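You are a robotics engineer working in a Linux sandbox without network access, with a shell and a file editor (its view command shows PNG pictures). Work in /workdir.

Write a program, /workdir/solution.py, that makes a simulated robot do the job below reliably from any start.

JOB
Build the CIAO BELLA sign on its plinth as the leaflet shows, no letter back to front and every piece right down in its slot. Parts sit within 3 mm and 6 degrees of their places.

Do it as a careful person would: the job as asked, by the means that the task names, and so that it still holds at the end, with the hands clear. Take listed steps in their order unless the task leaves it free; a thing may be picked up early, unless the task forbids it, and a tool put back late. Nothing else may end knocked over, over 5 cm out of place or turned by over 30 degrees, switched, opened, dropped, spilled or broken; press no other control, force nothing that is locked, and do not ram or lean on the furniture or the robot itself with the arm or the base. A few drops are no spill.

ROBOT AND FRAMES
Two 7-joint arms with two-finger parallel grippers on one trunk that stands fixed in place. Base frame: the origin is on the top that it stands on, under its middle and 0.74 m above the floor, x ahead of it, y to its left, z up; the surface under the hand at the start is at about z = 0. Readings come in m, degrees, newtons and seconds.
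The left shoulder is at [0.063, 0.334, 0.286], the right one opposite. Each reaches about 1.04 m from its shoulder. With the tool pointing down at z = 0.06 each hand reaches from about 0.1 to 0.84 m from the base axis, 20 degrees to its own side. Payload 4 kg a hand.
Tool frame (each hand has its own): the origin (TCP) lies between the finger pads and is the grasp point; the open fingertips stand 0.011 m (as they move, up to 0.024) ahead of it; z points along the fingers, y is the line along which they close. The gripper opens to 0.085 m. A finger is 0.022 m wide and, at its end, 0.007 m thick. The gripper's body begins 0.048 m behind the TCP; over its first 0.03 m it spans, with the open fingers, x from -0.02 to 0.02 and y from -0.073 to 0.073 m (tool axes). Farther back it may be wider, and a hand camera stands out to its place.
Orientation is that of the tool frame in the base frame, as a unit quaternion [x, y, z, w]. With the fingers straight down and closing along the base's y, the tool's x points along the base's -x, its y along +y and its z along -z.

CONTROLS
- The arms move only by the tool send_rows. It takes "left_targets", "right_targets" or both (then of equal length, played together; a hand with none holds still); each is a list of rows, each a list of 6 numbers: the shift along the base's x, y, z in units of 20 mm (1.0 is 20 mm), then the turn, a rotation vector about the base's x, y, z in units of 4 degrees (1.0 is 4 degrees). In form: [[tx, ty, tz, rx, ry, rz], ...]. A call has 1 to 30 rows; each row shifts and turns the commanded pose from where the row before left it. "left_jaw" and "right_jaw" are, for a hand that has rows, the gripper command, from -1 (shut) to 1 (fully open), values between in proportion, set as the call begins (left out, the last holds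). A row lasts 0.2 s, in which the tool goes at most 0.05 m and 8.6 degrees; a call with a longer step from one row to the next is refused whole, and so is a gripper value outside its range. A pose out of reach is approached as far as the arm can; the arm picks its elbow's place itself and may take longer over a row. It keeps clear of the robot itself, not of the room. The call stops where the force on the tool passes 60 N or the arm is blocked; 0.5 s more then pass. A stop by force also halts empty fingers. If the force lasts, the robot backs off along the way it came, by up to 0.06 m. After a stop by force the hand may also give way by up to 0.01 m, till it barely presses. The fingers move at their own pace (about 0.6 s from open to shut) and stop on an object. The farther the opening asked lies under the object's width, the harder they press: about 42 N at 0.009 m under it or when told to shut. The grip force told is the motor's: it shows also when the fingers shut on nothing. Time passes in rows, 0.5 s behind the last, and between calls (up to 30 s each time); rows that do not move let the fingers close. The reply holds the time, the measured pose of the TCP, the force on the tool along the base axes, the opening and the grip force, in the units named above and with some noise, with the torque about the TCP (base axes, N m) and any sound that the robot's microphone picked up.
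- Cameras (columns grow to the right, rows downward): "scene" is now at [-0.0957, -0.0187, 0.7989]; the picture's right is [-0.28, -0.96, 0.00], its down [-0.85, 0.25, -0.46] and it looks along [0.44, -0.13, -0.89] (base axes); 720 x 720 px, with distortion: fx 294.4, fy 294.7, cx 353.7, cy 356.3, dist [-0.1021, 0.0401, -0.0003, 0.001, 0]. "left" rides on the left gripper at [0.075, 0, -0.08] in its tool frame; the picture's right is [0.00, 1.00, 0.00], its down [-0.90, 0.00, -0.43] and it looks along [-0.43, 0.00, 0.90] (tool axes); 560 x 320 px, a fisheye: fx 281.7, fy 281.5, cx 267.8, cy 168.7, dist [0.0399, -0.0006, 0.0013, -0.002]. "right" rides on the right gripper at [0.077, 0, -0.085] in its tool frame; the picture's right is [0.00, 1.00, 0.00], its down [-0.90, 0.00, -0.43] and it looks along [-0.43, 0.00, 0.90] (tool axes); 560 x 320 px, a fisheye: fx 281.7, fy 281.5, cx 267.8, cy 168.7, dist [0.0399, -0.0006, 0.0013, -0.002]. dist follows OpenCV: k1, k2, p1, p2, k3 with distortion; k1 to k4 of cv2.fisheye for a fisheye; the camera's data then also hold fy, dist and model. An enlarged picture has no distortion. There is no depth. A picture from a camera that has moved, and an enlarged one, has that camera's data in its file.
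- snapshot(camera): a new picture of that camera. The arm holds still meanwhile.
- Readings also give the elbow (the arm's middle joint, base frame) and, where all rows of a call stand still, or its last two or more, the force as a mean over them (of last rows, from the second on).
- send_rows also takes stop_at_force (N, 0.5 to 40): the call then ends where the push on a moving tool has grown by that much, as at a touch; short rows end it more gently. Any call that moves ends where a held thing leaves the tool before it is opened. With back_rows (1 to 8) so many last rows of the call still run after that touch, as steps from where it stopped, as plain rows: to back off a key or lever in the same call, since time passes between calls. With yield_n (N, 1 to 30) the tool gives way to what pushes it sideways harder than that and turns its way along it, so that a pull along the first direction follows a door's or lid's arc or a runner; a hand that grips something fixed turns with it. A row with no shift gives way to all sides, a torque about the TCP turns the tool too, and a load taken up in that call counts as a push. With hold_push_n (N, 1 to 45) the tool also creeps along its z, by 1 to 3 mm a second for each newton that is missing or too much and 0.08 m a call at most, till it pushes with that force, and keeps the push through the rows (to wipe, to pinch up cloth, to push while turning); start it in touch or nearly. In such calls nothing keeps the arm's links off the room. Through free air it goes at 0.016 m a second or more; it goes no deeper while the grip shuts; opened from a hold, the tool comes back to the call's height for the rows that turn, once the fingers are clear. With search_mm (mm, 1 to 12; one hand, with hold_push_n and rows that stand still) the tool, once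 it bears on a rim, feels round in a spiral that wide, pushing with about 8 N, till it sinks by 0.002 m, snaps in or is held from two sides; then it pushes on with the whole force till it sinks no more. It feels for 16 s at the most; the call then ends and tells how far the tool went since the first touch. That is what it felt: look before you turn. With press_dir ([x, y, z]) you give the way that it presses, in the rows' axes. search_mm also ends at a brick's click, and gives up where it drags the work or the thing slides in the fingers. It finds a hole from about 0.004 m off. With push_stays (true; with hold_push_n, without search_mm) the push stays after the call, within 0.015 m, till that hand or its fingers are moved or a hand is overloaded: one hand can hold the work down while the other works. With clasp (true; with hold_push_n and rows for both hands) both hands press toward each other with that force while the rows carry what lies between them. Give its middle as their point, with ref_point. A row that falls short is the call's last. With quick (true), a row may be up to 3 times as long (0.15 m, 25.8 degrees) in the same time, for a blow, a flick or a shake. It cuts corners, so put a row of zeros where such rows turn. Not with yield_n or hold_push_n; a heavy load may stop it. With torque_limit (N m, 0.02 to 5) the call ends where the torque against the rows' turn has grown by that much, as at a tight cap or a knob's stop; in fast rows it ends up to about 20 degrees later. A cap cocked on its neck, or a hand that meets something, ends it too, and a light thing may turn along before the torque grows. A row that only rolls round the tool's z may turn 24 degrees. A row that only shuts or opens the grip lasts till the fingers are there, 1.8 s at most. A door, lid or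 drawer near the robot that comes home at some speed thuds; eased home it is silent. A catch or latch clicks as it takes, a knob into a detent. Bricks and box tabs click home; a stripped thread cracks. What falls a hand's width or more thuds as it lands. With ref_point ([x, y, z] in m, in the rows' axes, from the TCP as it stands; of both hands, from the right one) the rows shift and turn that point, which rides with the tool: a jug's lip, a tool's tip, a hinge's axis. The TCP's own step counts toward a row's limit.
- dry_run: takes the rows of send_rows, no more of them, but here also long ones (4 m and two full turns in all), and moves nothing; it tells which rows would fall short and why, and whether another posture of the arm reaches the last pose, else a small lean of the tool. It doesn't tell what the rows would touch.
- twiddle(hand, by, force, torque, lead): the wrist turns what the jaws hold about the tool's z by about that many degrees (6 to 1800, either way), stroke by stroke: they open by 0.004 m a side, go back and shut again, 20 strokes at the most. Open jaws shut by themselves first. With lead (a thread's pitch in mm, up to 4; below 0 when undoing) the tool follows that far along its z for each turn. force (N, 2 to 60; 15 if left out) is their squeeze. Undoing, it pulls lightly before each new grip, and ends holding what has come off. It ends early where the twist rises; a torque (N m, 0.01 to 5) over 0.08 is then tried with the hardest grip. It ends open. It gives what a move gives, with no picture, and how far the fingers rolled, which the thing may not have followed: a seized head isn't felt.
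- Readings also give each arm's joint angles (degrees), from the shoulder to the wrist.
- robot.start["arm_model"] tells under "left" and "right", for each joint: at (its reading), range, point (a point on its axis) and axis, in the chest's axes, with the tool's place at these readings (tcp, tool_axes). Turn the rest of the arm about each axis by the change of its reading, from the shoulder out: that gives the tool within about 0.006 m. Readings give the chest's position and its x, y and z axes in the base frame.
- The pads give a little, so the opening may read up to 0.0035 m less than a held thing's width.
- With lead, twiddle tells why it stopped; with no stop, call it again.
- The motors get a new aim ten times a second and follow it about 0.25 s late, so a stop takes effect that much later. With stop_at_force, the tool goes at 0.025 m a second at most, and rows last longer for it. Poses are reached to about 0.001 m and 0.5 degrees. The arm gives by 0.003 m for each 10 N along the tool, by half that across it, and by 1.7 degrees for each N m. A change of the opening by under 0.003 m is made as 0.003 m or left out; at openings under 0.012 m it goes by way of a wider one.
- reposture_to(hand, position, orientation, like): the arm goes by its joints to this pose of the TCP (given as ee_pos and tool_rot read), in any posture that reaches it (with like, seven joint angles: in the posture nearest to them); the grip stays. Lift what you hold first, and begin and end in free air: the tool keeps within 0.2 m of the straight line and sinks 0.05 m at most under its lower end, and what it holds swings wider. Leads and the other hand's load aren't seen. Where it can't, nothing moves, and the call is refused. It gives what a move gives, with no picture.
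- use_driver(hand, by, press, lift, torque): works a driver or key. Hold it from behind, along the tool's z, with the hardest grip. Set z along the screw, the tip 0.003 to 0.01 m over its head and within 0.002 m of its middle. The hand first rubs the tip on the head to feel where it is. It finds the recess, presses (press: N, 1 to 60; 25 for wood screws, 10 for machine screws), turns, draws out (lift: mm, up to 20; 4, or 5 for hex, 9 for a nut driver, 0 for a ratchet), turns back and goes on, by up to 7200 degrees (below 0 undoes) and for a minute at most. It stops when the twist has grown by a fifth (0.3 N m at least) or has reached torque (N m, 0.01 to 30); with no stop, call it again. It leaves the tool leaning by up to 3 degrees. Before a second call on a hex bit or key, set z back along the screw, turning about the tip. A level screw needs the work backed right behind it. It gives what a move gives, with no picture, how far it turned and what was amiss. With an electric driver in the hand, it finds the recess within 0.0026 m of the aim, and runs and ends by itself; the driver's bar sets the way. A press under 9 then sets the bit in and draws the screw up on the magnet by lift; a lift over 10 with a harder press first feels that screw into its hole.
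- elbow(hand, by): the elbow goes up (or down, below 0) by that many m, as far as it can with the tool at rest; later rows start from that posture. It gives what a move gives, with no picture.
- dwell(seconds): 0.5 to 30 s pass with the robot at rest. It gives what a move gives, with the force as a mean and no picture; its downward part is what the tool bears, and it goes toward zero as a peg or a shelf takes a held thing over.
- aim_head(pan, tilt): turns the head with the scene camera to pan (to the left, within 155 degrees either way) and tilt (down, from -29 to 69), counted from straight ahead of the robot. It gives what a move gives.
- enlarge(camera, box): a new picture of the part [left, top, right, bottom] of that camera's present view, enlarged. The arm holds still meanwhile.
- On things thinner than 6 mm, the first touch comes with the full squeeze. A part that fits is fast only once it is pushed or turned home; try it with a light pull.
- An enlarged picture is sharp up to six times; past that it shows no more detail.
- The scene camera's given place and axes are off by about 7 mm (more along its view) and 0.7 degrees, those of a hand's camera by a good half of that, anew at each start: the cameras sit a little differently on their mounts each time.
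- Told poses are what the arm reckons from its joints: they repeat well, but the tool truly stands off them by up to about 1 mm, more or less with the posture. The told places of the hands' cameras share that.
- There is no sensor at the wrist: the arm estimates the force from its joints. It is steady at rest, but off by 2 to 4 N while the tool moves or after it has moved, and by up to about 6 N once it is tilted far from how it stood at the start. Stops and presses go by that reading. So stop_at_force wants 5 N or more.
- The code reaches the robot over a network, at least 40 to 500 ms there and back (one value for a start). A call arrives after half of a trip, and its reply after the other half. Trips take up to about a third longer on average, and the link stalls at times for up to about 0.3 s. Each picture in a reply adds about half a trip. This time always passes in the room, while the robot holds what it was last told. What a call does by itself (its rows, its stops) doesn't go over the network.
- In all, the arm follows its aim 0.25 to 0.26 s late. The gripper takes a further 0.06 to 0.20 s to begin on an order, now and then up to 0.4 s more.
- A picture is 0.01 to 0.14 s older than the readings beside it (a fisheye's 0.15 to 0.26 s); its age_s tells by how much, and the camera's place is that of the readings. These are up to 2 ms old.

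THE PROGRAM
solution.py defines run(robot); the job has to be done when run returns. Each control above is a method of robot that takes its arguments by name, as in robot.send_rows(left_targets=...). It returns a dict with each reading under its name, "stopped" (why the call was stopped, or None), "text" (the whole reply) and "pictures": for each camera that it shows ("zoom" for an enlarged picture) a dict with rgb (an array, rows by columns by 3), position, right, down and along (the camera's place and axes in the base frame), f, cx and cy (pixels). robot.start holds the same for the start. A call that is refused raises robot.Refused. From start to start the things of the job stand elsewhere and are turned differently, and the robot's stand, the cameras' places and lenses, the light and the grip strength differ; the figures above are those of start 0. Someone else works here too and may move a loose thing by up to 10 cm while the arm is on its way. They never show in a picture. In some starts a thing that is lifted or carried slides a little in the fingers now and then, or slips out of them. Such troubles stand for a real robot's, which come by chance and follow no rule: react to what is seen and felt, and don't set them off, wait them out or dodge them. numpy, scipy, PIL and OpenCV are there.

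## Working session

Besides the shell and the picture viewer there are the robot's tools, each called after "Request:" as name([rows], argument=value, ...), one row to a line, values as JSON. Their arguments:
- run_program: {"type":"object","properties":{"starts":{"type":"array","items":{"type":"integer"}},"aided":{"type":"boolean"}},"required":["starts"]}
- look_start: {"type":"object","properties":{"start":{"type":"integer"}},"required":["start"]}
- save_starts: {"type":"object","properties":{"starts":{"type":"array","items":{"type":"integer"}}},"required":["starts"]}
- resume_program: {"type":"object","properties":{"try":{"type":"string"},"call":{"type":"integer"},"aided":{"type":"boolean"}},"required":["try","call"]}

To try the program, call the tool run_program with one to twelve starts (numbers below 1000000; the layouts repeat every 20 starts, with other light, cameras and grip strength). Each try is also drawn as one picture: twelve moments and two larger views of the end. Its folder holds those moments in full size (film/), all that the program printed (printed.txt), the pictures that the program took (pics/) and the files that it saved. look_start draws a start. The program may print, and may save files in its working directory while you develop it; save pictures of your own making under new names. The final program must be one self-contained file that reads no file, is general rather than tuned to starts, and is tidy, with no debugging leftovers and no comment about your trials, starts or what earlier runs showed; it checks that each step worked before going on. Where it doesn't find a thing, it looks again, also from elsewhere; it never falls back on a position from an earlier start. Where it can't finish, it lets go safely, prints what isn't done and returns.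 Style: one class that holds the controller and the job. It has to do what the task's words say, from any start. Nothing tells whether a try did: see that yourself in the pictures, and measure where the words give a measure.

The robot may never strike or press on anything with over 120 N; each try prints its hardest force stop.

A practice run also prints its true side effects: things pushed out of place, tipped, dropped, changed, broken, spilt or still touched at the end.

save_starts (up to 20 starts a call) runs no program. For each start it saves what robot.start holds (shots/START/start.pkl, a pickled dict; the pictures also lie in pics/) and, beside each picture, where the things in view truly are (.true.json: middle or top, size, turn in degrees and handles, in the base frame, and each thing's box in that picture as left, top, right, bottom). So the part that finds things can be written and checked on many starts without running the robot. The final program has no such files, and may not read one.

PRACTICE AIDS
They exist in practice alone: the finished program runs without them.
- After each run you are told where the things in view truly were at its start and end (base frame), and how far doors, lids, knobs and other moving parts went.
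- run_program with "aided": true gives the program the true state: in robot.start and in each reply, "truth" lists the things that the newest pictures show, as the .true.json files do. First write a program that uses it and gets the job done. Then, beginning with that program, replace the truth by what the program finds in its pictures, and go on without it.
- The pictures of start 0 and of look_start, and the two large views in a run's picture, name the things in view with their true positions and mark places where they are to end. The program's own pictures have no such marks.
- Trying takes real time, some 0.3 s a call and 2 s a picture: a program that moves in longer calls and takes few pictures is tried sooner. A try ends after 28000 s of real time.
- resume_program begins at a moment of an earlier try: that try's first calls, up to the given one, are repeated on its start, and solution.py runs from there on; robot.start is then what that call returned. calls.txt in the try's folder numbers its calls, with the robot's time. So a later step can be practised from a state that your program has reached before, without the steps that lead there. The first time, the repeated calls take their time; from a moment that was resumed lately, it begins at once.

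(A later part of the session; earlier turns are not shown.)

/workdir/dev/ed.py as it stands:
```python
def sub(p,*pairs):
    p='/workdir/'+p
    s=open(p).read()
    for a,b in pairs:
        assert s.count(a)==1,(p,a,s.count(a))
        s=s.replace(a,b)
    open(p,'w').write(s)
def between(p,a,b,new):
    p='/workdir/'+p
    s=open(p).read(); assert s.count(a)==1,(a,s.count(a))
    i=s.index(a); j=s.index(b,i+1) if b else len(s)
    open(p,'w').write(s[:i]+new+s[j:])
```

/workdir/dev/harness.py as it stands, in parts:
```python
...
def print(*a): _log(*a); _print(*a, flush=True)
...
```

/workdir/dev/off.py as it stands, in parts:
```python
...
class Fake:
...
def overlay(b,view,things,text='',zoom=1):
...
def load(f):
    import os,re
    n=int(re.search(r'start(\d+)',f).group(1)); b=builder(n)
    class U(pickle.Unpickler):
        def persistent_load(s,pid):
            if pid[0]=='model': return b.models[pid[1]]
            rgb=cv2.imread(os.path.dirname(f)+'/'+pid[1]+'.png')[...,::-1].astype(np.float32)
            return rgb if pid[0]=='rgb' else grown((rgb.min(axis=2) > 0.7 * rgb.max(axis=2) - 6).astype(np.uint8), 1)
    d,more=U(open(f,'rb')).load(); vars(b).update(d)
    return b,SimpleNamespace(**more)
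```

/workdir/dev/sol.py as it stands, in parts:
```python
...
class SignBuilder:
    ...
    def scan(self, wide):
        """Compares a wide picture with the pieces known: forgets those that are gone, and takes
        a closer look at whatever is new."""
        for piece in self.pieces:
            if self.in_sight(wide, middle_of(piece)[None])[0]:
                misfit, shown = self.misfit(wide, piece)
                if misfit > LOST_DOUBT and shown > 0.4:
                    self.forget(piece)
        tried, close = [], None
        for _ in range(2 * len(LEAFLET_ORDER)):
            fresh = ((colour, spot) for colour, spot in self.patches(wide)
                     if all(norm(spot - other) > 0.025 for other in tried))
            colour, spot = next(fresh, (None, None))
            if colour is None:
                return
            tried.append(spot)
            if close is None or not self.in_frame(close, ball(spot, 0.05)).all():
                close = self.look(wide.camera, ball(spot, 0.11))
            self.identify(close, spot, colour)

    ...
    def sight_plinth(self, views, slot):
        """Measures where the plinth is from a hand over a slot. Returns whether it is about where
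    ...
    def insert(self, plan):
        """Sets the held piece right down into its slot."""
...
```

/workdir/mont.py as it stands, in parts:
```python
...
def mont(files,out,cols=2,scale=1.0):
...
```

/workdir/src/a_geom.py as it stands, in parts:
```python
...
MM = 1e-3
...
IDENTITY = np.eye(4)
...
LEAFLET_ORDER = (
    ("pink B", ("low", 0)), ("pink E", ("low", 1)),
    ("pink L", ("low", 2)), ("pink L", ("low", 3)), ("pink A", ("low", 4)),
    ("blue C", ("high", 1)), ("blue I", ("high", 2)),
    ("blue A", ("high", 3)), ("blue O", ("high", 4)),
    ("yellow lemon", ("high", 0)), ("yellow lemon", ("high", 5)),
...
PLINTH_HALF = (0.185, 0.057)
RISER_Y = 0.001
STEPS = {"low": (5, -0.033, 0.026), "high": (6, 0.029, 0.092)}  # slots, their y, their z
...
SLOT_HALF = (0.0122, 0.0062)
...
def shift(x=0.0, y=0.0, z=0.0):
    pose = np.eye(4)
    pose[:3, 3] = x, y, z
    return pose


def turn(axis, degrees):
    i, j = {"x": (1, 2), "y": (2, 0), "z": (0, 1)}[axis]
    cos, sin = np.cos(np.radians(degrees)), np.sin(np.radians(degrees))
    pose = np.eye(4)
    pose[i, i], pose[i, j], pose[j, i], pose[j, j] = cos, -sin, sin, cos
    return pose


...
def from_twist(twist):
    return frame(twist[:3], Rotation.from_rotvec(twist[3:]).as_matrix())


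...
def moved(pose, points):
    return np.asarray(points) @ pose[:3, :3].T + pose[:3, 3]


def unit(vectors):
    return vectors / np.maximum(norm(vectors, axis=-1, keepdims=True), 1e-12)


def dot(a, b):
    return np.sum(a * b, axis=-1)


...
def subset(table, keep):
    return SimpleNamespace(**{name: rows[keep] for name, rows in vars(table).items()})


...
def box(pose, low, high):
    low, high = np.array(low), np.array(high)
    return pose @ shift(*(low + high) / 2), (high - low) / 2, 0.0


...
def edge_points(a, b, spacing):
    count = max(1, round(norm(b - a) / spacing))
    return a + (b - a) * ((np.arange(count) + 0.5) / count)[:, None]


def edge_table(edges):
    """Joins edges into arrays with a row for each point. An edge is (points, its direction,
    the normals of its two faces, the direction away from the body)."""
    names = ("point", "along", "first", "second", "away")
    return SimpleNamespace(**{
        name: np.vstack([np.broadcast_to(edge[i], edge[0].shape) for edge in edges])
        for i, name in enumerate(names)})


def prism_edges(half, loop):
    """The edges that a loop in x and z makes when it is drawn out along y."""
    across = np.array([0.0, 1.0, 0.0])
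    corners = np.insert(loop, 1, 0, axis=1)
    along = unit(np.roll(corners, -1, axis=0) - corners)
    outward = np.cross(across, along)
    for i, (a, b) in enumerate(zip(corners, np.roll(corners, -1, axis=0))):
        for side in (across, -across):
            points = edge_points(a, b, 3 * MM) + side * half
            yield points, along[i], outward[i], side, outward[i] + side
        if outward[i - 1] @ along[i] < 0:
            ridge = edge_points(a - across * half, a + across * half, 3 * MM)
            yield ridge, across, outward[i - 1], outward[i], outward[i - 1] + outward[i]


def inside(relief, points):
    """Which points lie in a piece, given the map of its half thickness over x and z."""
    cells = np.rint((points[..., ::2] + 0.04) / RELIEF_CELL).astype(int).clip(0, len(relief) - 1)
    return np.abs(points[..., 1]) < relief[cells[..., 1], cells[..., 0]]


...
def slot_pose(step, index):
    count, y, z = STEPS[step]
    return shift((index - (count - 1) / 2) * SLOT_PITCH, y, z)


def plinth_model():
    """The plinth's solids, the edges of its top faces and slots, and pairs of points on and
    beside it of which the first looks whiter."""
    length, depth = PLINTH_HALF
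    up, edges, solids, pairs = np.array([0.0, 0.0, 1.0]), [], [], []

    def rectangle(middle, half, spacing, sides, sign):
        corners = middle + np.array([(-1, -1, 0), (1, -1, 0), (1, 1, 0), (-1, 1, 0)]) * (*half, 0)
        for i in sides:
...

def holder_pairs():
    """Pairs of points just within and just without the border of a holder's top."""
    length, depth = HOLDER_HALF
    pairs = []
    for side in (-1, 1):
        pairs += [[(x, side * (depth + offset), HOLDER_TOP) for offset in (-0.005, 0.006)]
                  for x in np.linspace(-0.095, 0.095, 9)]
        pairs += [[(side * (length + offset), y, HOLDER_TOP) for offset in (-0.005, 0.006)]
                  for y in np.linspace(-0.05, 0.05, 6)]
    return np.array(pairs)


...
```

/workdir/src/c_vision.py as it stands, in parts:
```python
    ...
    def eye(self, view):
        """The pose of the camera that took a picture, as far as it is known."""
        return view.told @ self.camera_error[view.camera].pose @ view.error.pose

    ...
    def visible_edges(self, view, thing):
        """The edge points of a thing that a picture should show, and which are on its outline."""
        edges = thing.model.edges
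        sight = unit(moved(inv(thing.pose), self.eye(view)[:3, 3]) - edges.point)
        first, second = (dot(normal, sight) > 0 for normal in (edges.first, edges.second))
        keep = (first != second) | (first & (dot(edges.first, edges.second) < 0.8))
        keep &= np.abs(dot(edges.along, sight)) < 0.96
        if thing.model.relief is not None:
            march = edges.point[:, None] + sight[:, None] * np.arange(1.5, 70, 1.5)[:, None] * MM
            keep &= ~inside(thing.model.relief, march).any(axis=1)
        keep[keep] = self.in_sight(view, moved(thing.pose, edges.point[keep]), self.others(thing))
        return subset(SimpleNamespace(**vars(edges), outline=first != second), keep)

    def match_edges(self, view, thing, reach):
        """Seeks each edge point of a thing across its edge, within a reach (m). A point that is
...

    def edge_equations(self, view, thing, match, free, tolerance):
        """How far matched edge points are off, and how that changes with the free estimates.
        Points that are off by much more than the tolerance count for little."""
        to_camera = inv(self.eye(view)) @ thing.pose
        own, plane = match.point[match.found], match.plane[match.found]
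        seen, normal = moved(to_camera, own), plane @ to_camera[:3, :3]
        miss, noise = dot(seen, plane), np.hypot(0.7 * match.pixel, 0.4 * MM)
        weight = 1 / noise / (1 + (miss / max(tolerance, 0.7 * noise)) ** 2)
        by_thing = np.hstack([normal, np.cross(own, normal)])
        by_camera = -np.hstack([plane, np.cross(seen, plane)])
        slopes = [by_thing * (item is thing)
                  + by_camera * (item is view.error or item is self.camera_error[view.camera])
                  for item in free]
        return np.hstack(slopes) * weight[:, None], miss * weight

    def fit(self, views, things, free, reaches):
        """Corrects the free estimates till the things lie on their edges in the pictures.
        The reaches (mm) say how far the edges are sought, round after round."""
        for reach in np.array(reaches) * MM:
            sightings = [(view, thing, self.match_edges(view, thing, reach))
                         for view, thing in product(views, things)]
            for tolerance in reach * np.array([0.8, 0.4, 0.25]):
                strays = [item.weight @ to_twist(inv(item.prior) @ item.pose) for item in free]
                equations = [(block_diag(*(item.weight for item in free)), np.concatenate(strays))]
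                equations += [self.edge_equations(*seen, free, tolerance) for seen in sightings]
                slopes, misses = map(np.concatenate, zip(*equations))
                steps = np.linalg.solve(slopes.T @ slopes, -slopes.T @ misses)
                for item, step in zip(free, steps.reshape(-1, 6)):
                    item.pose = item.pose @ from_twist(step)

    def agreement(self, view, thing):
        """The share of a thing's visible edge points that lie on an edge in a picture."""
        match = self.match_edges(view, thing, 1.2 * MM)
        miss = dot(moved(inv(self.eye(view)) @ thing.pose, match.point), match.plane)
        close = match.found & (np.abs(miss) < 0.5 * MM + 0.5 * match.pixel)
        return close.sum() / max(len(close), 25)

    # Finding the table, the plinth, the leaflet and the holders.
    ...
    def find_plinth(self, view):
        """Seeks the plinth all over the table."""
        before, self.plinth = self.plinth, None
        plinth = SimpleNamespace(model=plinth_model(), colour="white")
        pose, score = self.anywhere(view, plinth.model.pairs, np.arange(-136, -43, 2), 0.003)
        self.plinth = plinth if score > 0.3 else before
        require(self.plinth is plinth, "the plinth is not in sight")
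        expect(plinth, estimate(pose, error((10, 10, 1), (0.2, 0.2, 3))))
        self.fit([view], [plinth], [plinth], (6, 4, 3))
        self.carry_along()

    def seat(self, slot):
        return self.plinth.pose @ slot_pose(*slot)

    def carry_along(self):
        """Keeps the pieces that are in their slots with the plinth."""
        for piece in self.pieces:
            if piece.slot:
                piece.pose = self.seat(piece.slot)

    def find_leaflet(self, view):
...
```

View /workdir/pics/a.png

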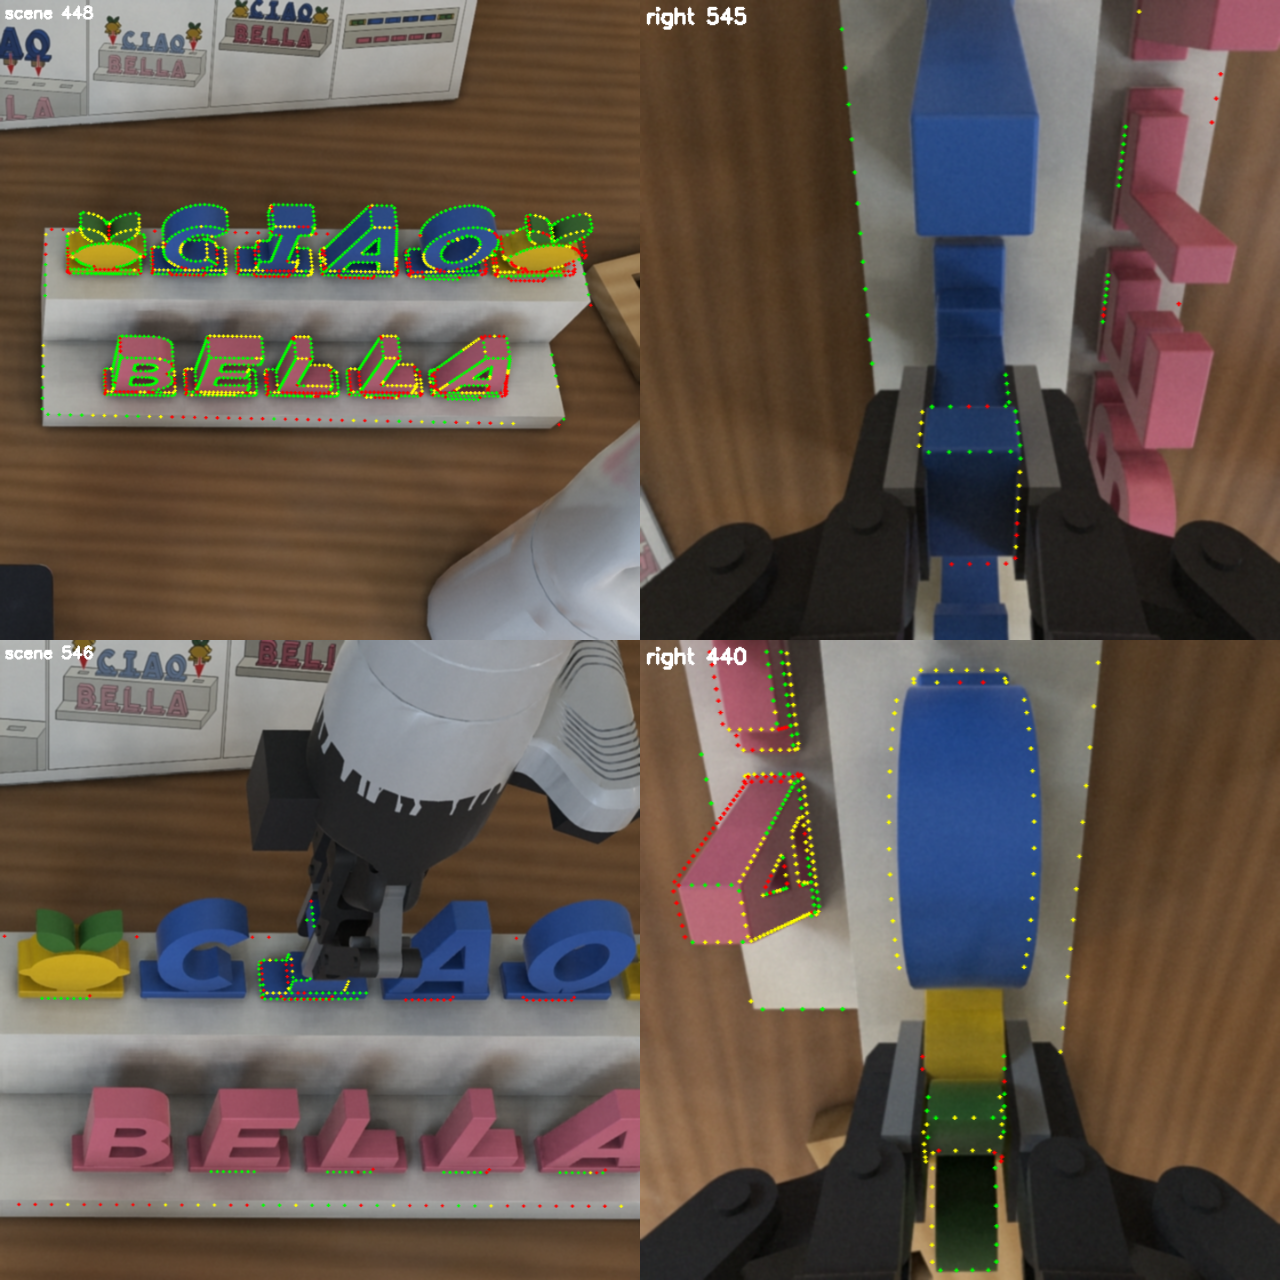

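```bash
cd /workdir; sed -n 80,122p runs/013_start12/log.txt | cut -c1-220; echo; sed -n 130,162p runs/013_start3/log.txt | cut -c1-220
```

```text
[181 320s]   follow 10 [0, 0, -1]  off [ 0.1 -0.2 -0.1] F [-1.0, 1.6, 10.9] w 0.016 41.5 1.2s
[183 320s]   held d0.04 slid [ 0.8 -0.5 -2.4] [-0.4 -2.  -0.4] in slot (0.4 -0.1 -1.3 h-0.0 l1.9) plinth moved [ 0.2 -0.2 -0.5] agree [1.   0.84]
[188 333s] reposture left True [ 14.  -7.  73. 100.   6.  82.  24.] -> [-65.   0.   0.  98.   0.  82.  30.]
[189 333s] survey (490.0 148.0 0.0 h-96.0 l0.0) 0.77 (226.0 -288.0 0.0 h104.0 l0.0) 0.82 (350.0 380.0 0.0 h92.0 l0.0) 0.65
[192 347s] reposture left True [ 54.  63. -52.  51.  48.  70. -15.] -> [71. 55.  0. 52. -2. 61.  7.]
[193 347s] APPROACH True pink A (281.6 -346.8 20.3 h102.0 l0.2) d0.04 s1.00 left lean 12 w16 cost 2.9 ('low', 4) [71. 55. -1. 52. -1. 61.  7.]
[194 347s]   loose pink A (280.6 -345.7 21.3 h101.8 l0.1) d0.07 s1.00 moved [1.2 0.8 1.1]
[197 352s]   loose pink A (280.8 -345.6 21.7 h101.4 l0.1) d0.05 s1.00 moved [ 0.1 -0.2  0.4]
[199 354s]   follow  off [ 0.1  0.2 -0. ] F [1.9, 0.5, 1.0] w 0.016 42.2 1.4s
[204 358s]   held d0.08 slid [-1.  -0.   1.3] [ 0.1 -0.   0.2] in slot (0.0 -0.7 97.4 h-179.8 l0.3) plinth moved [0.8 0.4 0.6] agree [1.   0.89]
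[207 361s]   held d0.09 slid [ 1.4  0.2 -0.6] [-0.1 -0.2 -0.1] in slot (0.5 0.7 45.6 h179.5 l0.1) plinth moved [-2.  -0.8 -0.3] agree [1.   0.81]
[209 365s]   follow 6 STOP off [ 0.3 -0.1  2.5] F [-0.5, 0.4, 2.3] w 0.016 41.2 2.1s
[210 366s]   follow 10 [0, 0, -1]  off [ 0.  -0.1 -0.1] F [-1.9, 2.5, 10.3] w 0.016 42.0 1.2s
[213 366s]   held d0.09 slid [-0.  0.  0.] [-0.  0. -0.] in slot (-0.8 -0.1 0.0 h-179.9 l0.0) plinth moved [0.9 0.4 0.3] agree [0.61 0.77]
[218 371s]   held d0.09 slid [-0.9 -0.1 -0.6] [0.  0.2 0.2] in slot (0.2 0.4 93.4 h-179.9 l0.3) plinth moved [ 0.5 -0.1 -0.8] agree [0.94 0.88]
[221 374s]   held d0.06 slid [0.2 0.1 0.2] [-0.  -0.2 -0.2] in slot (-0.3 -0.5 43.3 h-179.9 l0.0) plinth moved [-0.1  0.1  0.5] agree [1.   0.71]
[223 378s]   follow 6 STOP off [0.3 0.5 2. ] F [1.1, 1.0, 2.0] w 0.016 41.5 2.1s
[224 379s]   follow 10 [0, 0, -1]  off [ 0.  -0.1  0. ] F [-0.3, 3.0, 10.1] w 0.016 41.3 1.1s
[227 379s]   held d0.06 slid [ 0. -0.  0.] [-0. -0.  0.] in slot (-0.1 0.4 -0.3 h-179.9 l0.1) plinth moved [-0.4 -0.1  0.3] agree [0.62 0.77]
[232 384s]   held d0.09 slid [-0.2 -0.2 -0.5] [-0.   0.4  0. ] in slot (0.0 -0.3 93.5 h-179.9 l0.2) plinth moved [ 0.5  0.  -0.8] agree [0.93 0.88]
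[235 386s]   held d0.09 slid [-0.3 -0.2  1.7] [-0.  -0.4 -0.1] in slot (0.1 -0.5 44.9 h-180.0 l0.2) plinth moved [0.1 0.3 0.6] agree [1.   0.79]
[237 390s]   follow 6 STOP off [-0.3 -0.2  3.1] F [0.8, 0.9, 1.3] w 0.016 41.6 2.0s
[238 392s]   follow 10 [0, 0, -1]  off [0. 0. 0.] F [-0.3, 3.1, 9.5] w 0.016 41.4 1.2s
[241 392s]   held d0.09 slid [0. 0. 0.] [-0.  0. -0.] in slot (0.8 0.2 0.8 h179.9 l0.1) plinth moved [-0.6 -0.4  0.3] agree [0.63 0.77]
[242 395s] Setback: the pink A does not go into its slot.
[246 401s] reposture left True [109.  25.  30. 108.  -4.  42. -49.] -> [ 87.  23.   0. 107.  15.  44. -67.]
[247 401s]   held d0.05 slid [ 0.5  0.2 -1.1] [ 0.3 -0.1  0. ] 
[249 406s]   follow 7 STOP off [0.9 0.3 5.1] F [0.4, 0.7, 2.6] w 0.016 42.1 2.4s
[250 406s]   held d0.10 slid [-0.2 -0.1  0.2] [-0.2  0.  -0. ] 
[257 421s] reposture left True [ -1.  -3.  62. 100.   3.  82. -69.] -> [-65.   0.   0.  98.   0.  82. -66.]
[258 421s] survey (490.0 148.0 0.0 h-96.0 l0.0) 0.76 (226.0 -288.0 0.0 h104.0 l0.0) 0.86 (350.0 380.0 0.0 h92.0 l0.0) 0.64
[261 432s] APPROACH True pink A (141.3 -109.6 16.1 h150.0 l0.3) d0.10 s0.94 left lean 0 w16 cost 1.4 ('low', 4) [ 62.  33. -26. 100.  18.  51. -66.]
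[262 432s]   loose pink A (140.8 -109.6 16.4 h149.7 l0.1) d0.05 s1.00 moved [0.5 0.2 0.3]
[265 436s]   loose pink A (142.1 -109.4 15.4 h148.9 l0.3) d0.06 s1.00 moved [-1.  -0.8 -1. ]
[267 438s]   follow  off [-0.1 -0.2  0.2] F [0.7, 0.5, 1.7] w 0.016 41.5 1.3s
[271 446s] reposture left True [ 35.  35. -43.  94.  26.  62.   5.] -> [62. 28.  0. 95.  0. 57. 28.]
[273 446s]   held d0.07 slid [0.2 0.2 1.1] [ 0.2 -0.3  0.2] in slot (-1.5 -0.1 97.2 h179.9 l0.5) plinth moved [ 0.8  0.  -0.1] agree [0.96 0.89]
[276 448s]   held d0.08 slid [ 0.4 -0.1 -0.8] [-0.   0.1 -0.1] in slot (0.6 -0.3 44.9 h179.9 l0.5) plinth moved [-0.6 -0.2 -0.2] agree [0.88 0.82]
[278 452s]   follow 6  off [ 0.  -0.4  1.9] F [0.4, 1.3, 6.0] w 0.016 41.3 1.8s
[279 453s]   follow 10 [0, 0, -1]  off [ 0.  -0.4  1.4] F [0.1, 2.3, 10.2] w 0.016 42.1 1.2s
[281 453s]   held d0.09 slid [-0.1 -0.3 -0.6] [ 0.   0.2 -0.2] in slot (0.3 -0.2 0.3 h179.8 l0.1) plinth moved [-0.   0.5 -0.9] agree [0.44 0.72]
[286 467s] reposture left True [ 30. -17.  77. 100.  16.  84.   6.] -> [-65.   0.   0.  98.   0.  82.  26.]
[287 467s] survey (490.0 148.0 0.0 h-96.0 l0.0) 0.77 (226.0 -288.0 0.0 h104.0 l0.0) 0.86 (350.0 380.0 0.0 h92.0 l0.0) 0.65

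[310 554s]   follow 6  off [ 0.1 -0.1  1.5] F [-0.3, 0.2, 2.7] w 0.0158 22.1 1.8s
[311 556s]   follow 10 [0, 0, -1]  off [ 0.2 -0.   1. ] F [-2.1, -0.5, 11.1] w 0.0158 21.9 1.2s
[313 556s]   held d0.15 slid [ 0.6 -0.2  0.6] [-0.1  0.1 -0.1] in slot (-0.1 0.1 -0.2 h-179.9 l0.3) plinth moved [-0.3  0.3  0.3] agree [0.76 0.88]
[318 566s] reposture right True [-12.  -2.  53. 100.   1.  82.  74.] -> [-65.   0.   0.  98.   0.  82.  75.]
[319 566s] survey (526.0 -84.0 0.0 h-94.0 l0.0) 0.72 (406.0 -516.0 0.0 h104.0 l0.0) 0.87 (286.0 160.0 0.0 h92.0 l0.0) 0.87
[322 577s] APPROACH True yellow lemon (412.2 -182.5 16.2 h42.2 l0.1) d0.15 s0.69 right lean 12 w16 cost 1.4 ('high', 0) [ 34.  32.  12. 103.  -3.  56.  21.]
[323 577s]   loose yellow lemon (413.6 -179.5 17.6 h41.8 l0.4) d0.20 s0.70 moved [3.1 1.3 1.4]
[326 581s]   loose yellow lemon (411.1 -182.0 12.2 h43.0 l0.7) d0.35 s0.71 moved [-3.5 -0.3 -5.4]
[326 581s] Setback: the yellow lemon has moved.
[331 592s] reposture right True [-18.  -2.  47.  99.   1.  82.  21.] -> [-65.   0.   0.  98.   0.  82.  22.]
[332 592s] survey (526.0 -84.0 0.0 h-94.0 l0.0) 0.72 (406.0 -516.0 0.0 h104.0 l0.0) 0.87 (286.0 160.0 0.0 h92.0 l0.0) 0.86
[335 604s] APPROACH True yellow lemon (411.1 -182.0 12.2 h43.0 l0.7) d0.35 s0.71 right lean 13 w16 cost 1.4 ('high', 0) [ 20.  33.  -7. 102.   8.  57.  11.]
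[336 604s]   loose yellow lemon (413.5 -180.6 16.1 h41.9 l0.4) d0.18 s0.71 moved [ 2.6 -0.6  3.9]
[339 609s]   loose yellow lemon (411.0 -181.9 13.9 h41.8 l3.2) d0.27 s0.76 moved [-2.7  0.7 -2.2]
[341 612s]   follow  off [ 0.  -0.2  0.1] F [-0.5, 0.2, 1.7] w 0.0158 21.7 1.5s
[346 620s]   held d0.10 slid [ 2.7 -0.2  2.1] [-0.1 -3.7 -0.1] in slot (2.5 0.2 97.6 h0.2 l3.4) plinth moved [ 0.1 -0.6  0.7] agree [0.98 1.  ]
[349 622s]   held d0.12 slid [-0.2 -0.2  0.3] [-0.   0.1 -0.1] in slot (0.2 -0.9 47.4 h0.0 l0.2) plinth moved [ 0.2  0.8 -1.1] agree [0.86 0.74]
[351 626s]   follow 6 STOP off [ 0.2 -0.   2.8] F [-1.1, 2.6, -0.2] w 0.0158 21.4 2.2s
[352 627s]   follow 10 [0, 0, -1]  off [ 0.   0.1 -0.1] F [-3.3, 0.5, 10.2] w 0.0158 22.0 1.2s
[354 627s]   held d0.13 slid [ 0.3  0.2 -0.2] [0.1 0.1 0.2] in slot (0.3 0.6 0.3 h0.3 l0.1) plinth moved [ 0.  -0.2  0.2] agree [0.8 0.6]
[359 641s] reposture right True [  24.  -11.   78.  100.   11.   83. -113.] -> [ -65.    0.    0.   98.    0.   82. -100.]
[360 641s] survey (526.0 -84.0 0.0 h-94.0 l0.0) 0.72 (406.0 -516.0 0.0 h104.0 l0.0) 0.88 (286.0 160.0 0.0 h92.0 l0.0) 0.86
[360 641s] plans 3 cpu 5 yellow lemon (159.3 263.4 15.8 h105.6 l0.0) d0.09 s0.94
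[364 657s] APPROACH True yellow lemon (159.3 263.4 15.8 h105.6 l0.0) d0.09 s0.94 right lean 22 w16 cost 3.7 ('high', 5) [  63.   41.  -19.   93.    2.   29. -151.]
[365 657s]   loose yellow lemon (159.1 263.1 17.2 h105.4 l0.3) d0.07 s0.88 moved [-0.2  0.3  1.4]
[368 661s]   loose yellow lemon (158.9 264.2 16.5 h105.4 l0.4) d0.14 s0.90 moved [ 1.  -0.1 -0.8]
[370 664s]   follow  off [ 0.2 -0.3 -0.3] F [-2.5, 0.6, 1.1] w 0.0158 22.2 1.4s
[375 671s]   held d0.14 slid [-0.2  1.3 -5.7] [ 0.4 -1.9  0.2] in slot (-1.4 -0.0 90.2 h-180.0 l1.9) plinth moved [ 1.1 -0.7  0.4] agree [0.88 0.98]
[378 674s]   held d0.11 slid [ 1.3 -0.6  0.1] [-0.4 -0.2  0. ] in slot (-0.2 0.2 46.2 h-179.8 l0.8) plinth moved [-1.1  0.6 -0.6] agree [0.88 0.98]
[380 678s]   follow 6 STOP off [ 0.2 -0.1  2.1] F [0.0, 1.2, 1.7] w 0.0158 22.0 2.0s
[381 679s]   follow 10 [0, 0, -1]  off [ 0.  -0.1  0. ] F [-0.9, 1.7, 10.1] w 0.0158 21.9 1.2s
[383 679s]   held d0.17 slid [ 0.1 -0.5 -0.3] [-0.3 -0.3 -0. ] in slot (-0.1 0.2 0.2 h-179.7 l0.5) plinth moved [ 0.2  0.5 -0.3] agree [0.76 0.94]
[388 688s] survey (526.0 -84.0 0.0 h-94.0 l0.0) 0.72 (406.0 -516.0 0.0 h104.0 l0.0) 0.87 (286.0 160.0 0.0 h92.0 l0.0) 0.86
```

```bash
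cd /workdir; for s in 1 12 3 6; do echo == $s; grep "held d" runs/013_start$s/log.txt | head -70 | python3 -c "
import sys,re
import numpy as np
for l in sys.stdin:
    m=re.search(r'slid \[(.*?)\] \[(.*?)\]',l); v=np.array(m.group(1).split(),float); a=np.array(m.group(2).split(),float)
    if np.abs(v).max()>2.8 or np.abs(a).max()>3: print(l.strip()[:170])
"; done
```

```text
== 1
[117 246s]   held d0.08 slid [-2.5 -0.2 -5.8] [-0.   3.1  0.5] in slot (-1.3 -0.0 90.2 h-0.1 l3.1) plinth moved [-0.3  0.2  0.2] agree [1. 1.]
[271 528s]   held d0.12 slid [ 3.6 -1.4 -0.4] [-0.2 -5.2 -0.5] in slot (3.9 0.4 94.1 h-0.4 l5.0) plinth moved [-1.1 -1.8  0.6] agree [1. 1.]
[438 848s]   held d0.19 slid [ 1.5 -1.4 -7.6] [ 0.1  0.5 -0.1] in slot (1.1 -1.5 87.2 h-0.2 l0.6) plinth moved [ 0.1 -0.1  0.1] agree [0.82 1.  ]
== 12
[361 598s]   held d0.20 slid [3.  0.1 1.5] [-0.  -0.2  0.2] in slot (-2.5 -0.6 97.9 h-179.7 l0.1) plinth moved [-0.2 -0.1 -0.6] agree [1. 1.]
[390 647s]   held d0.14 slid [3.  0.2 1.2] [-0.1 -4.4  0.1] in slot (-2.2 0.0 97.3 h180.0 l4.5) plinth moved [-0.6  0.1  0.1] agree [1. 1.]
[418 696s]   held d0.21 slid [ 0.   3.3 -0.7] [ 6.  -0.2 -1.2]
[474 796s]   held d0.21 slid [-2.  -0.2  2.7] [-0.   8.8 -0.1]
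[494 836s]   held d0.16 slid [ 1.2  0.3 -0.2] [ 0.4 -9.7 -0. ] in slot (2.2 0.5 96.0 h0.2 l9.6) plinth moved [-0.3 -0.3 -0.1] agree [1. 1.]
== 3
[99 190s]   held d0.08 slid [-2.6 -0.9 -9.2] [-0.3  3.1 -0.1] in slot (-2.8 -1.2 86.2 h-0.3 l3.1) plinth moved [0.6 0.1 0.7] agree [0.94 0.96]
[157 288s]   held d0.20 slid [-1.  -0.5  3.2] [-0.3  2.8  0.1] in slot (-1.2 -2.2 99.5 h-0.1 l2.3) plinth moved [-0.3  2.2 -0.1] agree [1.   0.95]
[276 502s]   held d0.11 slid [ 2.   0.3 -3.1] [ 0.   1.2 -0.2] in slot (-2.6 0.6 92.6 h-179.9 l1.1) plinth moved [ 1.6 -0.9  0.6] agree [0.96 1.  ]
[346 620s]   held d0.10 slid [ 2.7 -0.2  2.1] [-0.1 -3.7 -0.1] in slot (2.5 0.2 97.6 h0.2 l3.4) plinth moved [ 0.1 -0.6  0.7] agree [0.98 1.  ]
[375 671s]   held d0.14 slid [-0.2  1.3 -5.7] [ 0.4 -1.9  0.2] in slot (-1.4 -0.0 90.2 h-180.0 l1.9) plinth moved [ 1.1 -0.7  0.4] agree [0.88 0.98]
== 6
[551 1038s]   held d0.08 slid [-3.5 -0.8 -3.5] [-0.4  0.2 -0. ] in slot (-2.0 0.2 89.5 h-0.2 l0.5) plinth moved [-1.3 -0.6  1.2] agree [0.98 0.35]
[564 1055s]   held d0.11 slid [-2.4 -0.6 -3.1] [-0.3  0.1  0.1] in slot (-2.2 0.9 89.2 h-0.0 l0.4) plinth moved [-0.  -0.6  1.4] agree [1.   0.35]
[623 1142s]   held d0.03 slid [-2.1 -0.3 -3.1] [ 0.   0.4 -0. ]
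```

```bash
cd /workdir; cp -r src src_v2; cat dev/ed.py; cat build.sh; ls dev; ls runs; du -sh runs; df -h /workdir | tail -1; cat dev/t10.py
```

```text
def sub(p,*pairs):
    p='/workdir/'+p
    s=open(p).read()
    for a,b in pairs:
        assert s.count(a)==1,(p,a,s.count(a))
        s=s.replace(a,b)
    open(p,'w').write(s)
def between(p,a,b,new):
    p='/workdir/'+p
    s=open(p).read(); assert s.count(a)==1,(a,s.count(a))
    i=s.index(a); j=s.index(b,i+1) if b else len(s)
    open(p,'w').write(s[:i]+new+s[j:])
#!/bin/bash
# build.sh          -> solution.py (final) and dev/sol.py
# build.sh dev [f]  -> solution.py with the harness (and an experiment file) appended
cd /workdir
cat src/[a-z]_*.py > dev/sol.py
if [ "$1" = dev ]; then cat dev/sol.py dev/harness.py $2 > solution.py; elif [ "$1" = final ]; then cp dev/sol.py solution.py; fi
cal1.py
col.py
d_left9.npy
e1.py
e2.py
e3.py
ed.py
harness.py
lib.py
off.py
rect.py
rect2.py
sol.py
t1.py
t10.py
t11.py
t12.py
t2.py
t3.py
t4.py
t5.py
t6.py
t7.py
t8.py
t9.py
v.py
v_cal.py
x_push.py
x_survey.py
002_start1
003_start1
004_start6
005_start9
006_start9
007_start29
007_start9
008_start0
008_start6
009_start0
009_start6
010_start2
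010_start9
011_start9
012_start1
012_start12
012_start3
012_start6
013_start1
013_start12
013_start3
013_start6
1.8G	runs
/dev/vda        252G  3.2G   78G   4% /
from off import *
for n in map(int,sys.argv[1:]):
    b=true_world(n)
    b.lens['scene']['position']=[-.0957,0,.8]
    for kind,slot in LEAFLET_ORDER:
        P=b.loose(kind)
        pl=sorted((q for p in P for q in b.plans(p,slot)),key=lambda q:q.cost)
        q=pl[0]; p=q.piece
        if not q.slot or not b.has_way(q):
            print(n,kind,p.pose[:3,3],heading(p.pose).round(),'plinth',b.plinth.pose[:2,3])
            for r in [r for r in pl if r.slot][:3]+[r for r in pl if not r.slot][:1]:
                o=b.obstacles(r.hand,r.piece)
                print('   ',r.hand,r.slot,'tilt %.0f'%np.degrees(np.arcsin(r.grasp.pose[2,0])),'cost %.1f'%r.cost,'g %.1f'%r.grasp.cost,'face',facing_cost(r.piece,r.piece.pose,r.pose),[('%.1f'%(1e3*b.clearance(r.hand,x@r.grasp.pose,r.grasp.width+SPARE,o)),b.posture(r.hand,x@r.grasp.pose).round().tolist()) for x in (r.piece.pose,r.pose)],b.has_way(r))
        p.slot=slot; p.pose=b.seat(slot)
```

```bash
cd /workdir/dev; python - <<'E'
from ed import *
between('src/a_geom.py','def edge_table(edges):','def inside(relief','''def edge_table(edges):
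    """Joins edges into arrays with a row for each point. An edge is (points, its direction, the
    normals of its two faces, the direction away from the body)."""
    names = ("point", "along", "first", "second", "away")
    table = SimpleNamespace(**{
        name: np.vstack([np.broadcast_to(edge[i], edge[0].shape) for edge in edges])
        for i, name in enumerate(names)})
    table.crease = dot(table.first, table.second) < 0.8
    return table


def prism_edges(half, loop, spacing=3 * MM):
    """The edges that a loop in x and z makes when it is drawn out along y."""
    across = np.array([0.0, 1.0, 0.0])
    corners = np.insert(loop, 1, 0, axis=1)
    along = unit(np.roll(corners, -1, axis=0) - corners)
    outward = np.cross(across, along)
    for i, (a, b) in enumerate(zip(corners, np.roll(corners, -1, axis=0))):
        for side in (across, -across):
            points = edge_points(a, b, spacing) + side * half
            yield points, along[i], outward[i], side, outward[i] + side
        if outward[i - 1] @ along[i] < 0:
            ridge = edge_points(a - across * half, a + across * half, spacing)
            yield ridge, across, outward[i - 1], outward[i], outward[i - 1] + outward[i]


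''')
between('src/a_geom.py','def plinth_model():','def holder_pairs():','''def plinth_edges():
    """The rims of the plinth's slots, and those of its own edges that can show as its outline."""
    (length, depth), low, high = PLINTH_HALF, STEPS["low"][2], STEPS["high"][2]
    profile = np.array([(-depth, 0), (depth, 0), (depth, high), (RISER_Y, high), (RISER_Y, low),
                        (-depth, low)])
    edges = [[moved(turn("z", 90), part) for part in edge]
             for edge in prism_edges(length, profile, 8 * MM)]
    up, corners = np.array([0.0, 0.0, 1.0]), [(-1, -1, 0), (1, -1, 0), (1, 1, 0), (-1, 1, 0)]
    for _, slot in LEAFLET_ORDER:
        rim = moved(slot_pose(*slot), np.multiply(corners + corners[:1], (*SLOT_HALF, 0)))
        for a, b in pairwise(rim):
            inward = np.cross(up, unit(b - a))
            edges.append((edge_points(a, b, 3 * MM), unit(b - a), inward, up, inward))
    table = edge_table(edges)
    table.crease = np.all(np.abs(table.point[:, :2]) < np.subtract(PLINTH_HALF, MM), axis=1)
    return subset(table, ~table.crease | (np.abs(table.point[:, 1] - RISER_Y) > MM))


def plinth_model():
    """The plinth's solids, its edges, and pairs of points of which the first looks whiter."""
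    (length, depth), solids, pairs = PLINTH_HALF, [], []
    for step, front, back in (("low", -depth, RISER_Y), ("high", RISER_Y, depth)):
        count, y, z = STEPS[step]
        solids.append(box(IDENTITY, (-length, front, 0), (length, back, z)))
        pairs += [moved(slot_pose(step, index), [(side * 0.018, 0, 0), (side * 0.007, 0, 0)])
                  for index in range(count) for side in (-1, 1)]
        pairs += [((side * (length - 0.005), y + dy, z), (side * (length + 0.01), y + dy, z))
                  for side in (-1, 1) for dy in (-0.012, 0.012)]
    for x in np.linspace(-0.174, 0.174, 7):
        pairs += [((x, depth - 0.005, STEPS["high"][2]), (x, depth + 0.006, STEPS["high"][2])),
                  ((x, 0.005 - depth, STEPS["low"][2]), (x, -depth - 0.012, 0))]
    return SimpleNamespace(edges=plinth_edges(), solids=solids, pairs=np.array(pairs), relief=None)


''')
sub('src/c_vision.py',
("        keep = (first != second) | (first & (dot(edges.first, edges.second) < 0.8))\n","        keep = (first != second) | (first & edges.crease)\n"),
('''    def edge_equations(self''','''    def all_matches(self, view, thing, reach):
        """The matched edges of a thing. The pieces in the plinth's slots count as part of it."""
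        yield self.match_edges(view, thing, reach)
        if thing is self.plinth:
            for piece in self.seated():
                match = self.match_edges(view, piece, reach)
                match.point = moved(slot_pose(*piece.slot), match.point)
                yield match

    def edge_equations(self'''),
('''            sightings = [(view, thing, self.match_edges(view, thing, reach))
                         for view, thing in product(views, things)]
''','''            self.carry_along()
            sightings = [(view, thing, match) for view, thing in product(views, things)
                         for match in self.all_matches(view, thing, reach)]
'''),
('''                    item.pose = item.pose @ from_twist(step)
''','''                    item.pose = item.pose @ from_twist(step)
        self.carry_along()
'''),
('''        match = self.match_edges(view, thing, 1.2 * MM)
        miss = dot(moved(inv(self.eye(view)) @ thing.pose, match.point), match.plane)
        close = match.found & (np.abs(miss) < 0.5 * MM + 0.5 * match.pixel)
        return close.sum() / max(len(close), 25)
''','''        close = []
        for match in self.all_matches(view, thing, 1.2 * MM):
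            miss = dot(moved(inv(self.eye(view)) @ thing.pose, match.point), match.plane)
            close.extend(match.found & (np.abs(miss) < 0.5 * MM + 0.5 * match.pixel))
        return sum(close) / max(len(close), 25)
'''),
('''        self.fit([view], [plinth], [plinth], (6, 4, 3))
        self.carry_along()
''','''        self.fit([view], [plinth], [plinth], (10, 6, 4, 3))
'''),
('''    def carry_along(self):
        """Keeps the pieces that are in their slots with the plinth."""
        for piece in self.pieces:
            if piece.slot:
                piece.pose = self.seat(piece.slot)
''','''    def seated(self):
        return [piece for piece in self.pieces if piece.slot]

    def carry_along(self):
        """Keeps the pieces that are in their slots with the plinth."""
        for piece in self.seated():
            piece.pose = self.seat(piece.slot)
'''))
sub('dev/off.py',("    d,more=U(open(f,'rb')).load(); vars(b).update(d)\n","    d,more=U(open(f,'rb')).load(); vars(b).update(d)\n    if b.plinth: b.plinth.model=plinth_model()\n"))
E
cd ..; ./build.sh; cat > dev/t13.py <<'E'
# plinth fits on the dumps of held pieces, against truth
from off import *
import glob,re
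d=sys.argv[1]; fs=sorted(glob.glob(d+'/dbg/*.pkl')); last=int(sys.argv[2]) if len(sys.argv)>2 else 9999
for i,f in enumerate(fs[:last]):
    if 'cal' in f:
        b,m=load(f); print('cal',[('%s %.2f'%(v.camera[0],b.agreement(v,b.plinth))) for v in m.views])
        mont([cv2.resize(overlay(b,v,[b.plinth],v.camera),(480,480)) for v in m.views],'pics/a.png',4,1)
    if 'held' in f:
        b,m=load(f)
        if not m.slot: continue
        T=load(fs[i-1])[1].truth; t=[t for t in T if 'plinth' in t['name']]
        if not t: continue
        true=shift(*t[0]['centre'][:2])@turn('z',t[0]['yaw'])@slot_pose(*m.slot)
        old=(inv(true)@b.seat(m.slot))[:3,3]*1e3
        t0=time.time(); views=m.views
        if views[0].camera=='scene': print('skipped'); continue
        b.overview=lambda:None; b.find_plinth=lambda v:None
        r=b.sight_plinth(views,m.slot)
        print(f[-12:-9],m.piece.kind[-5:].ljust(5),r,'old',old.round(1),'new',((inv(true)@b.seat(m.slot))[:3,3]*1e3).round(1),'agree',np.round([b.agreement(v,b.plinth) for v in views],2),[sum(len(x.point) for x in b.all_matches(v,b.plinth,.001)) for v in views],'%.1fs'%(time.time()-t0))
E
python dev/t13.py runs/013_start6 230
```

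```text
cal ['s 0.88', 'l 1.00', 'l 1.00', 'l 1.00', 'r 1.00', 'r 1.00', 'r 1.00', 's 0.88']
032 ink B True old [-0.5  0.7  0. ] new [-0.4  0.7  0. ] agree [0.98 1.  ] [152, 192] 0.2s
035 ink B True old [-1.5  0.5  0.4] new [-1.5  0.5  0.4] agree [0.98 0.98] [103, 123] 0.3s
038 ink B True old [-0.9  0.8 -0.6] new [-0.8  0.9 -0.8] agree [0.97 1.  ] [37, 119] 0.3s
046 ink E True old [-0.7  0.  -0.4] new [-0.7  0.  -0.4] agree [0.97 0.94] [138, 164] 0.6s
049 ink E True old [ 0.1  0.2 -0.3] new [ 0.1  0.2 -0.3] agree [0.96 1.  ] [106, 65] 0.6s
052 ink E True old [-0.4 -0.   0. ] new [-0.4 -0.1 -0. ] agree [0.92 0.97] [51, 37] 0.8s
060 ink L True old [-0.4  0.  -0.1] new [-0.5  0.1 -0.2] agree [0.99 0.92] [144, 592] 0.8s
063 ink L True old [0.1 0.4 0.7] new [0.2 0.3 0.8] agree [0.98 0.89] [132, 556] 0.8s
066 ink L True old [-0.3 -0.   0.2] new [-0.3 -0.3  0. ] agree [0.93 0.88] [88, 556] 1.0s
083 ink L True old [-0.9 -0.3 -0.7] new [-1.  -0.3 -0.9] agree [0.95 0.85] [220, 513] 0.9s
086 ink L True old [-1.1  0.1 -0.8] new [-1.2  0.1 -0.9] agree [0.94 0.79] [171, 496] 0.9s
089 ink L True old [-0.6  0.  -0.6] new [-0.6 -0.   0.3] agree [0.92 0.87] [78, 528] 1.1s
106 ink A True old [-0.8 -0.5 -0.1] new [-1.  -0.5 -0.2] agree [0.99 0.87] [141, 419] 0.8s
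109 ink A True old [0.7 0.5 1.1] new [0.8 0.5 1.1] agree [0.96 0.87] [99, 444] 0.8s
112 ink A True old [-0.1  0.   0.4] new [-0.1  0.2  0.5] agree [1.   0.87] [39, 463] 1.3s
120 lue C True old [-0.5  1.   0.2] new [-0.9  0.8  0.2] agree [0.7  0.88] [436, 883] 1.7s
123 lue C True old [-1.   0.6  0.1] new [-1.6  0.4  0.2] agree [0.73 0.86] [444, 889] 1.3s
126 lue C True old [-0.6  0.8  0.4] new [-1.   0.5 -1. ] agree [0.78 0.81] [443, 857] 1.7s
134 lue I True old [-1.5 -0.3  0.1] new [-2.3 -0.2 -0.1] agree [0.68 0.86] [678, 1208] 0.9s
137 lue I True old [-1.4  0.3 -0.7] new [-2.3  0.2 -0.4] agree [0.7  0.84] [623, 1212] 1.7s
140 lue I True old [-1.3 -0.1 -0.3] new [-1.9 -0.4 -1. ] agree [0.76 0.82] [582, 1166] 2.0s
148 lue A True old [-0.9 -0.2 -0.1] new [-1.  -0.1  0.4] agree [0.68 0.83] [645, 1162] 1.7s
151 lue A True old [-0.9 -0.9 -0.7] new [-1.5 -1.  -0.5] agree [0.62 0.83] [607, 1254] 2.7s
154 lue A True old [-0.8  0.  -0.8] new [-1.6 -0.1 -0.1] agree [0.74 0.81] [540, 1238] 1.4s
162 lue O True old [ 0.4 -1.9  0.7] new [ 0.5 -1.9 -0.1] agree [0.75 0.87] [430, 941] 1.9s
165 lue O True old [-1.1  0.1 -0.6] new [-1.2 -0.  -0.9] agree [0.77 0.87] [446, 1013] 2.8s
168 lue O True old [-1.3 -0.  -0.8] new [-1.9 -0.  -1.1] agree [0.78 0.87] [453, 1013] 1.8s
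171 lue O True old [-1.3 -0.1 -0.4] new [-1.2 -0.2 -0.8] agree [0.8  0.84] [425, 1059] 1.7s
181 lemon True old [-0.8 -0.1 -0.4] new [-0.8 -0.4 -1.1] agree [0.7 0.8] [452, 1000] 2.6s
184 lemon True old [-1.1  0.1  0. ] new [-1.  -0.5 -0.7] agree [0.64 0.79] [373, 989] 2.4s
187 lemon True old [-0.8 -0.1 -0.3] new [-0.6 -0.2 -1. ] agree [0.79 0.78] [285, 943] 1.8s
204 lemon True old [-2.  -2.   1.1] new [-1.4 -1.7 -0.6] agree [0.8 0.9] [423, 684] 2.2s
skipped
211 lemon True old [-0.9 -1.   0.3] new [-0.7 -0.8 -0.3] agree [0.83 0.89] [384, 653] 3.0s
214 lemon True old [-1.2 -0.6 -0.1] new [-1.3 -0.5 -0.5] agree [0.85 0.89] [334, 743] 2.3s
217 lemon True old [-1.4 -0.2 -0.1] new [-1.1  0.1 -0.8] agree [0.82 0.86] [291, 796] 1.5s
```

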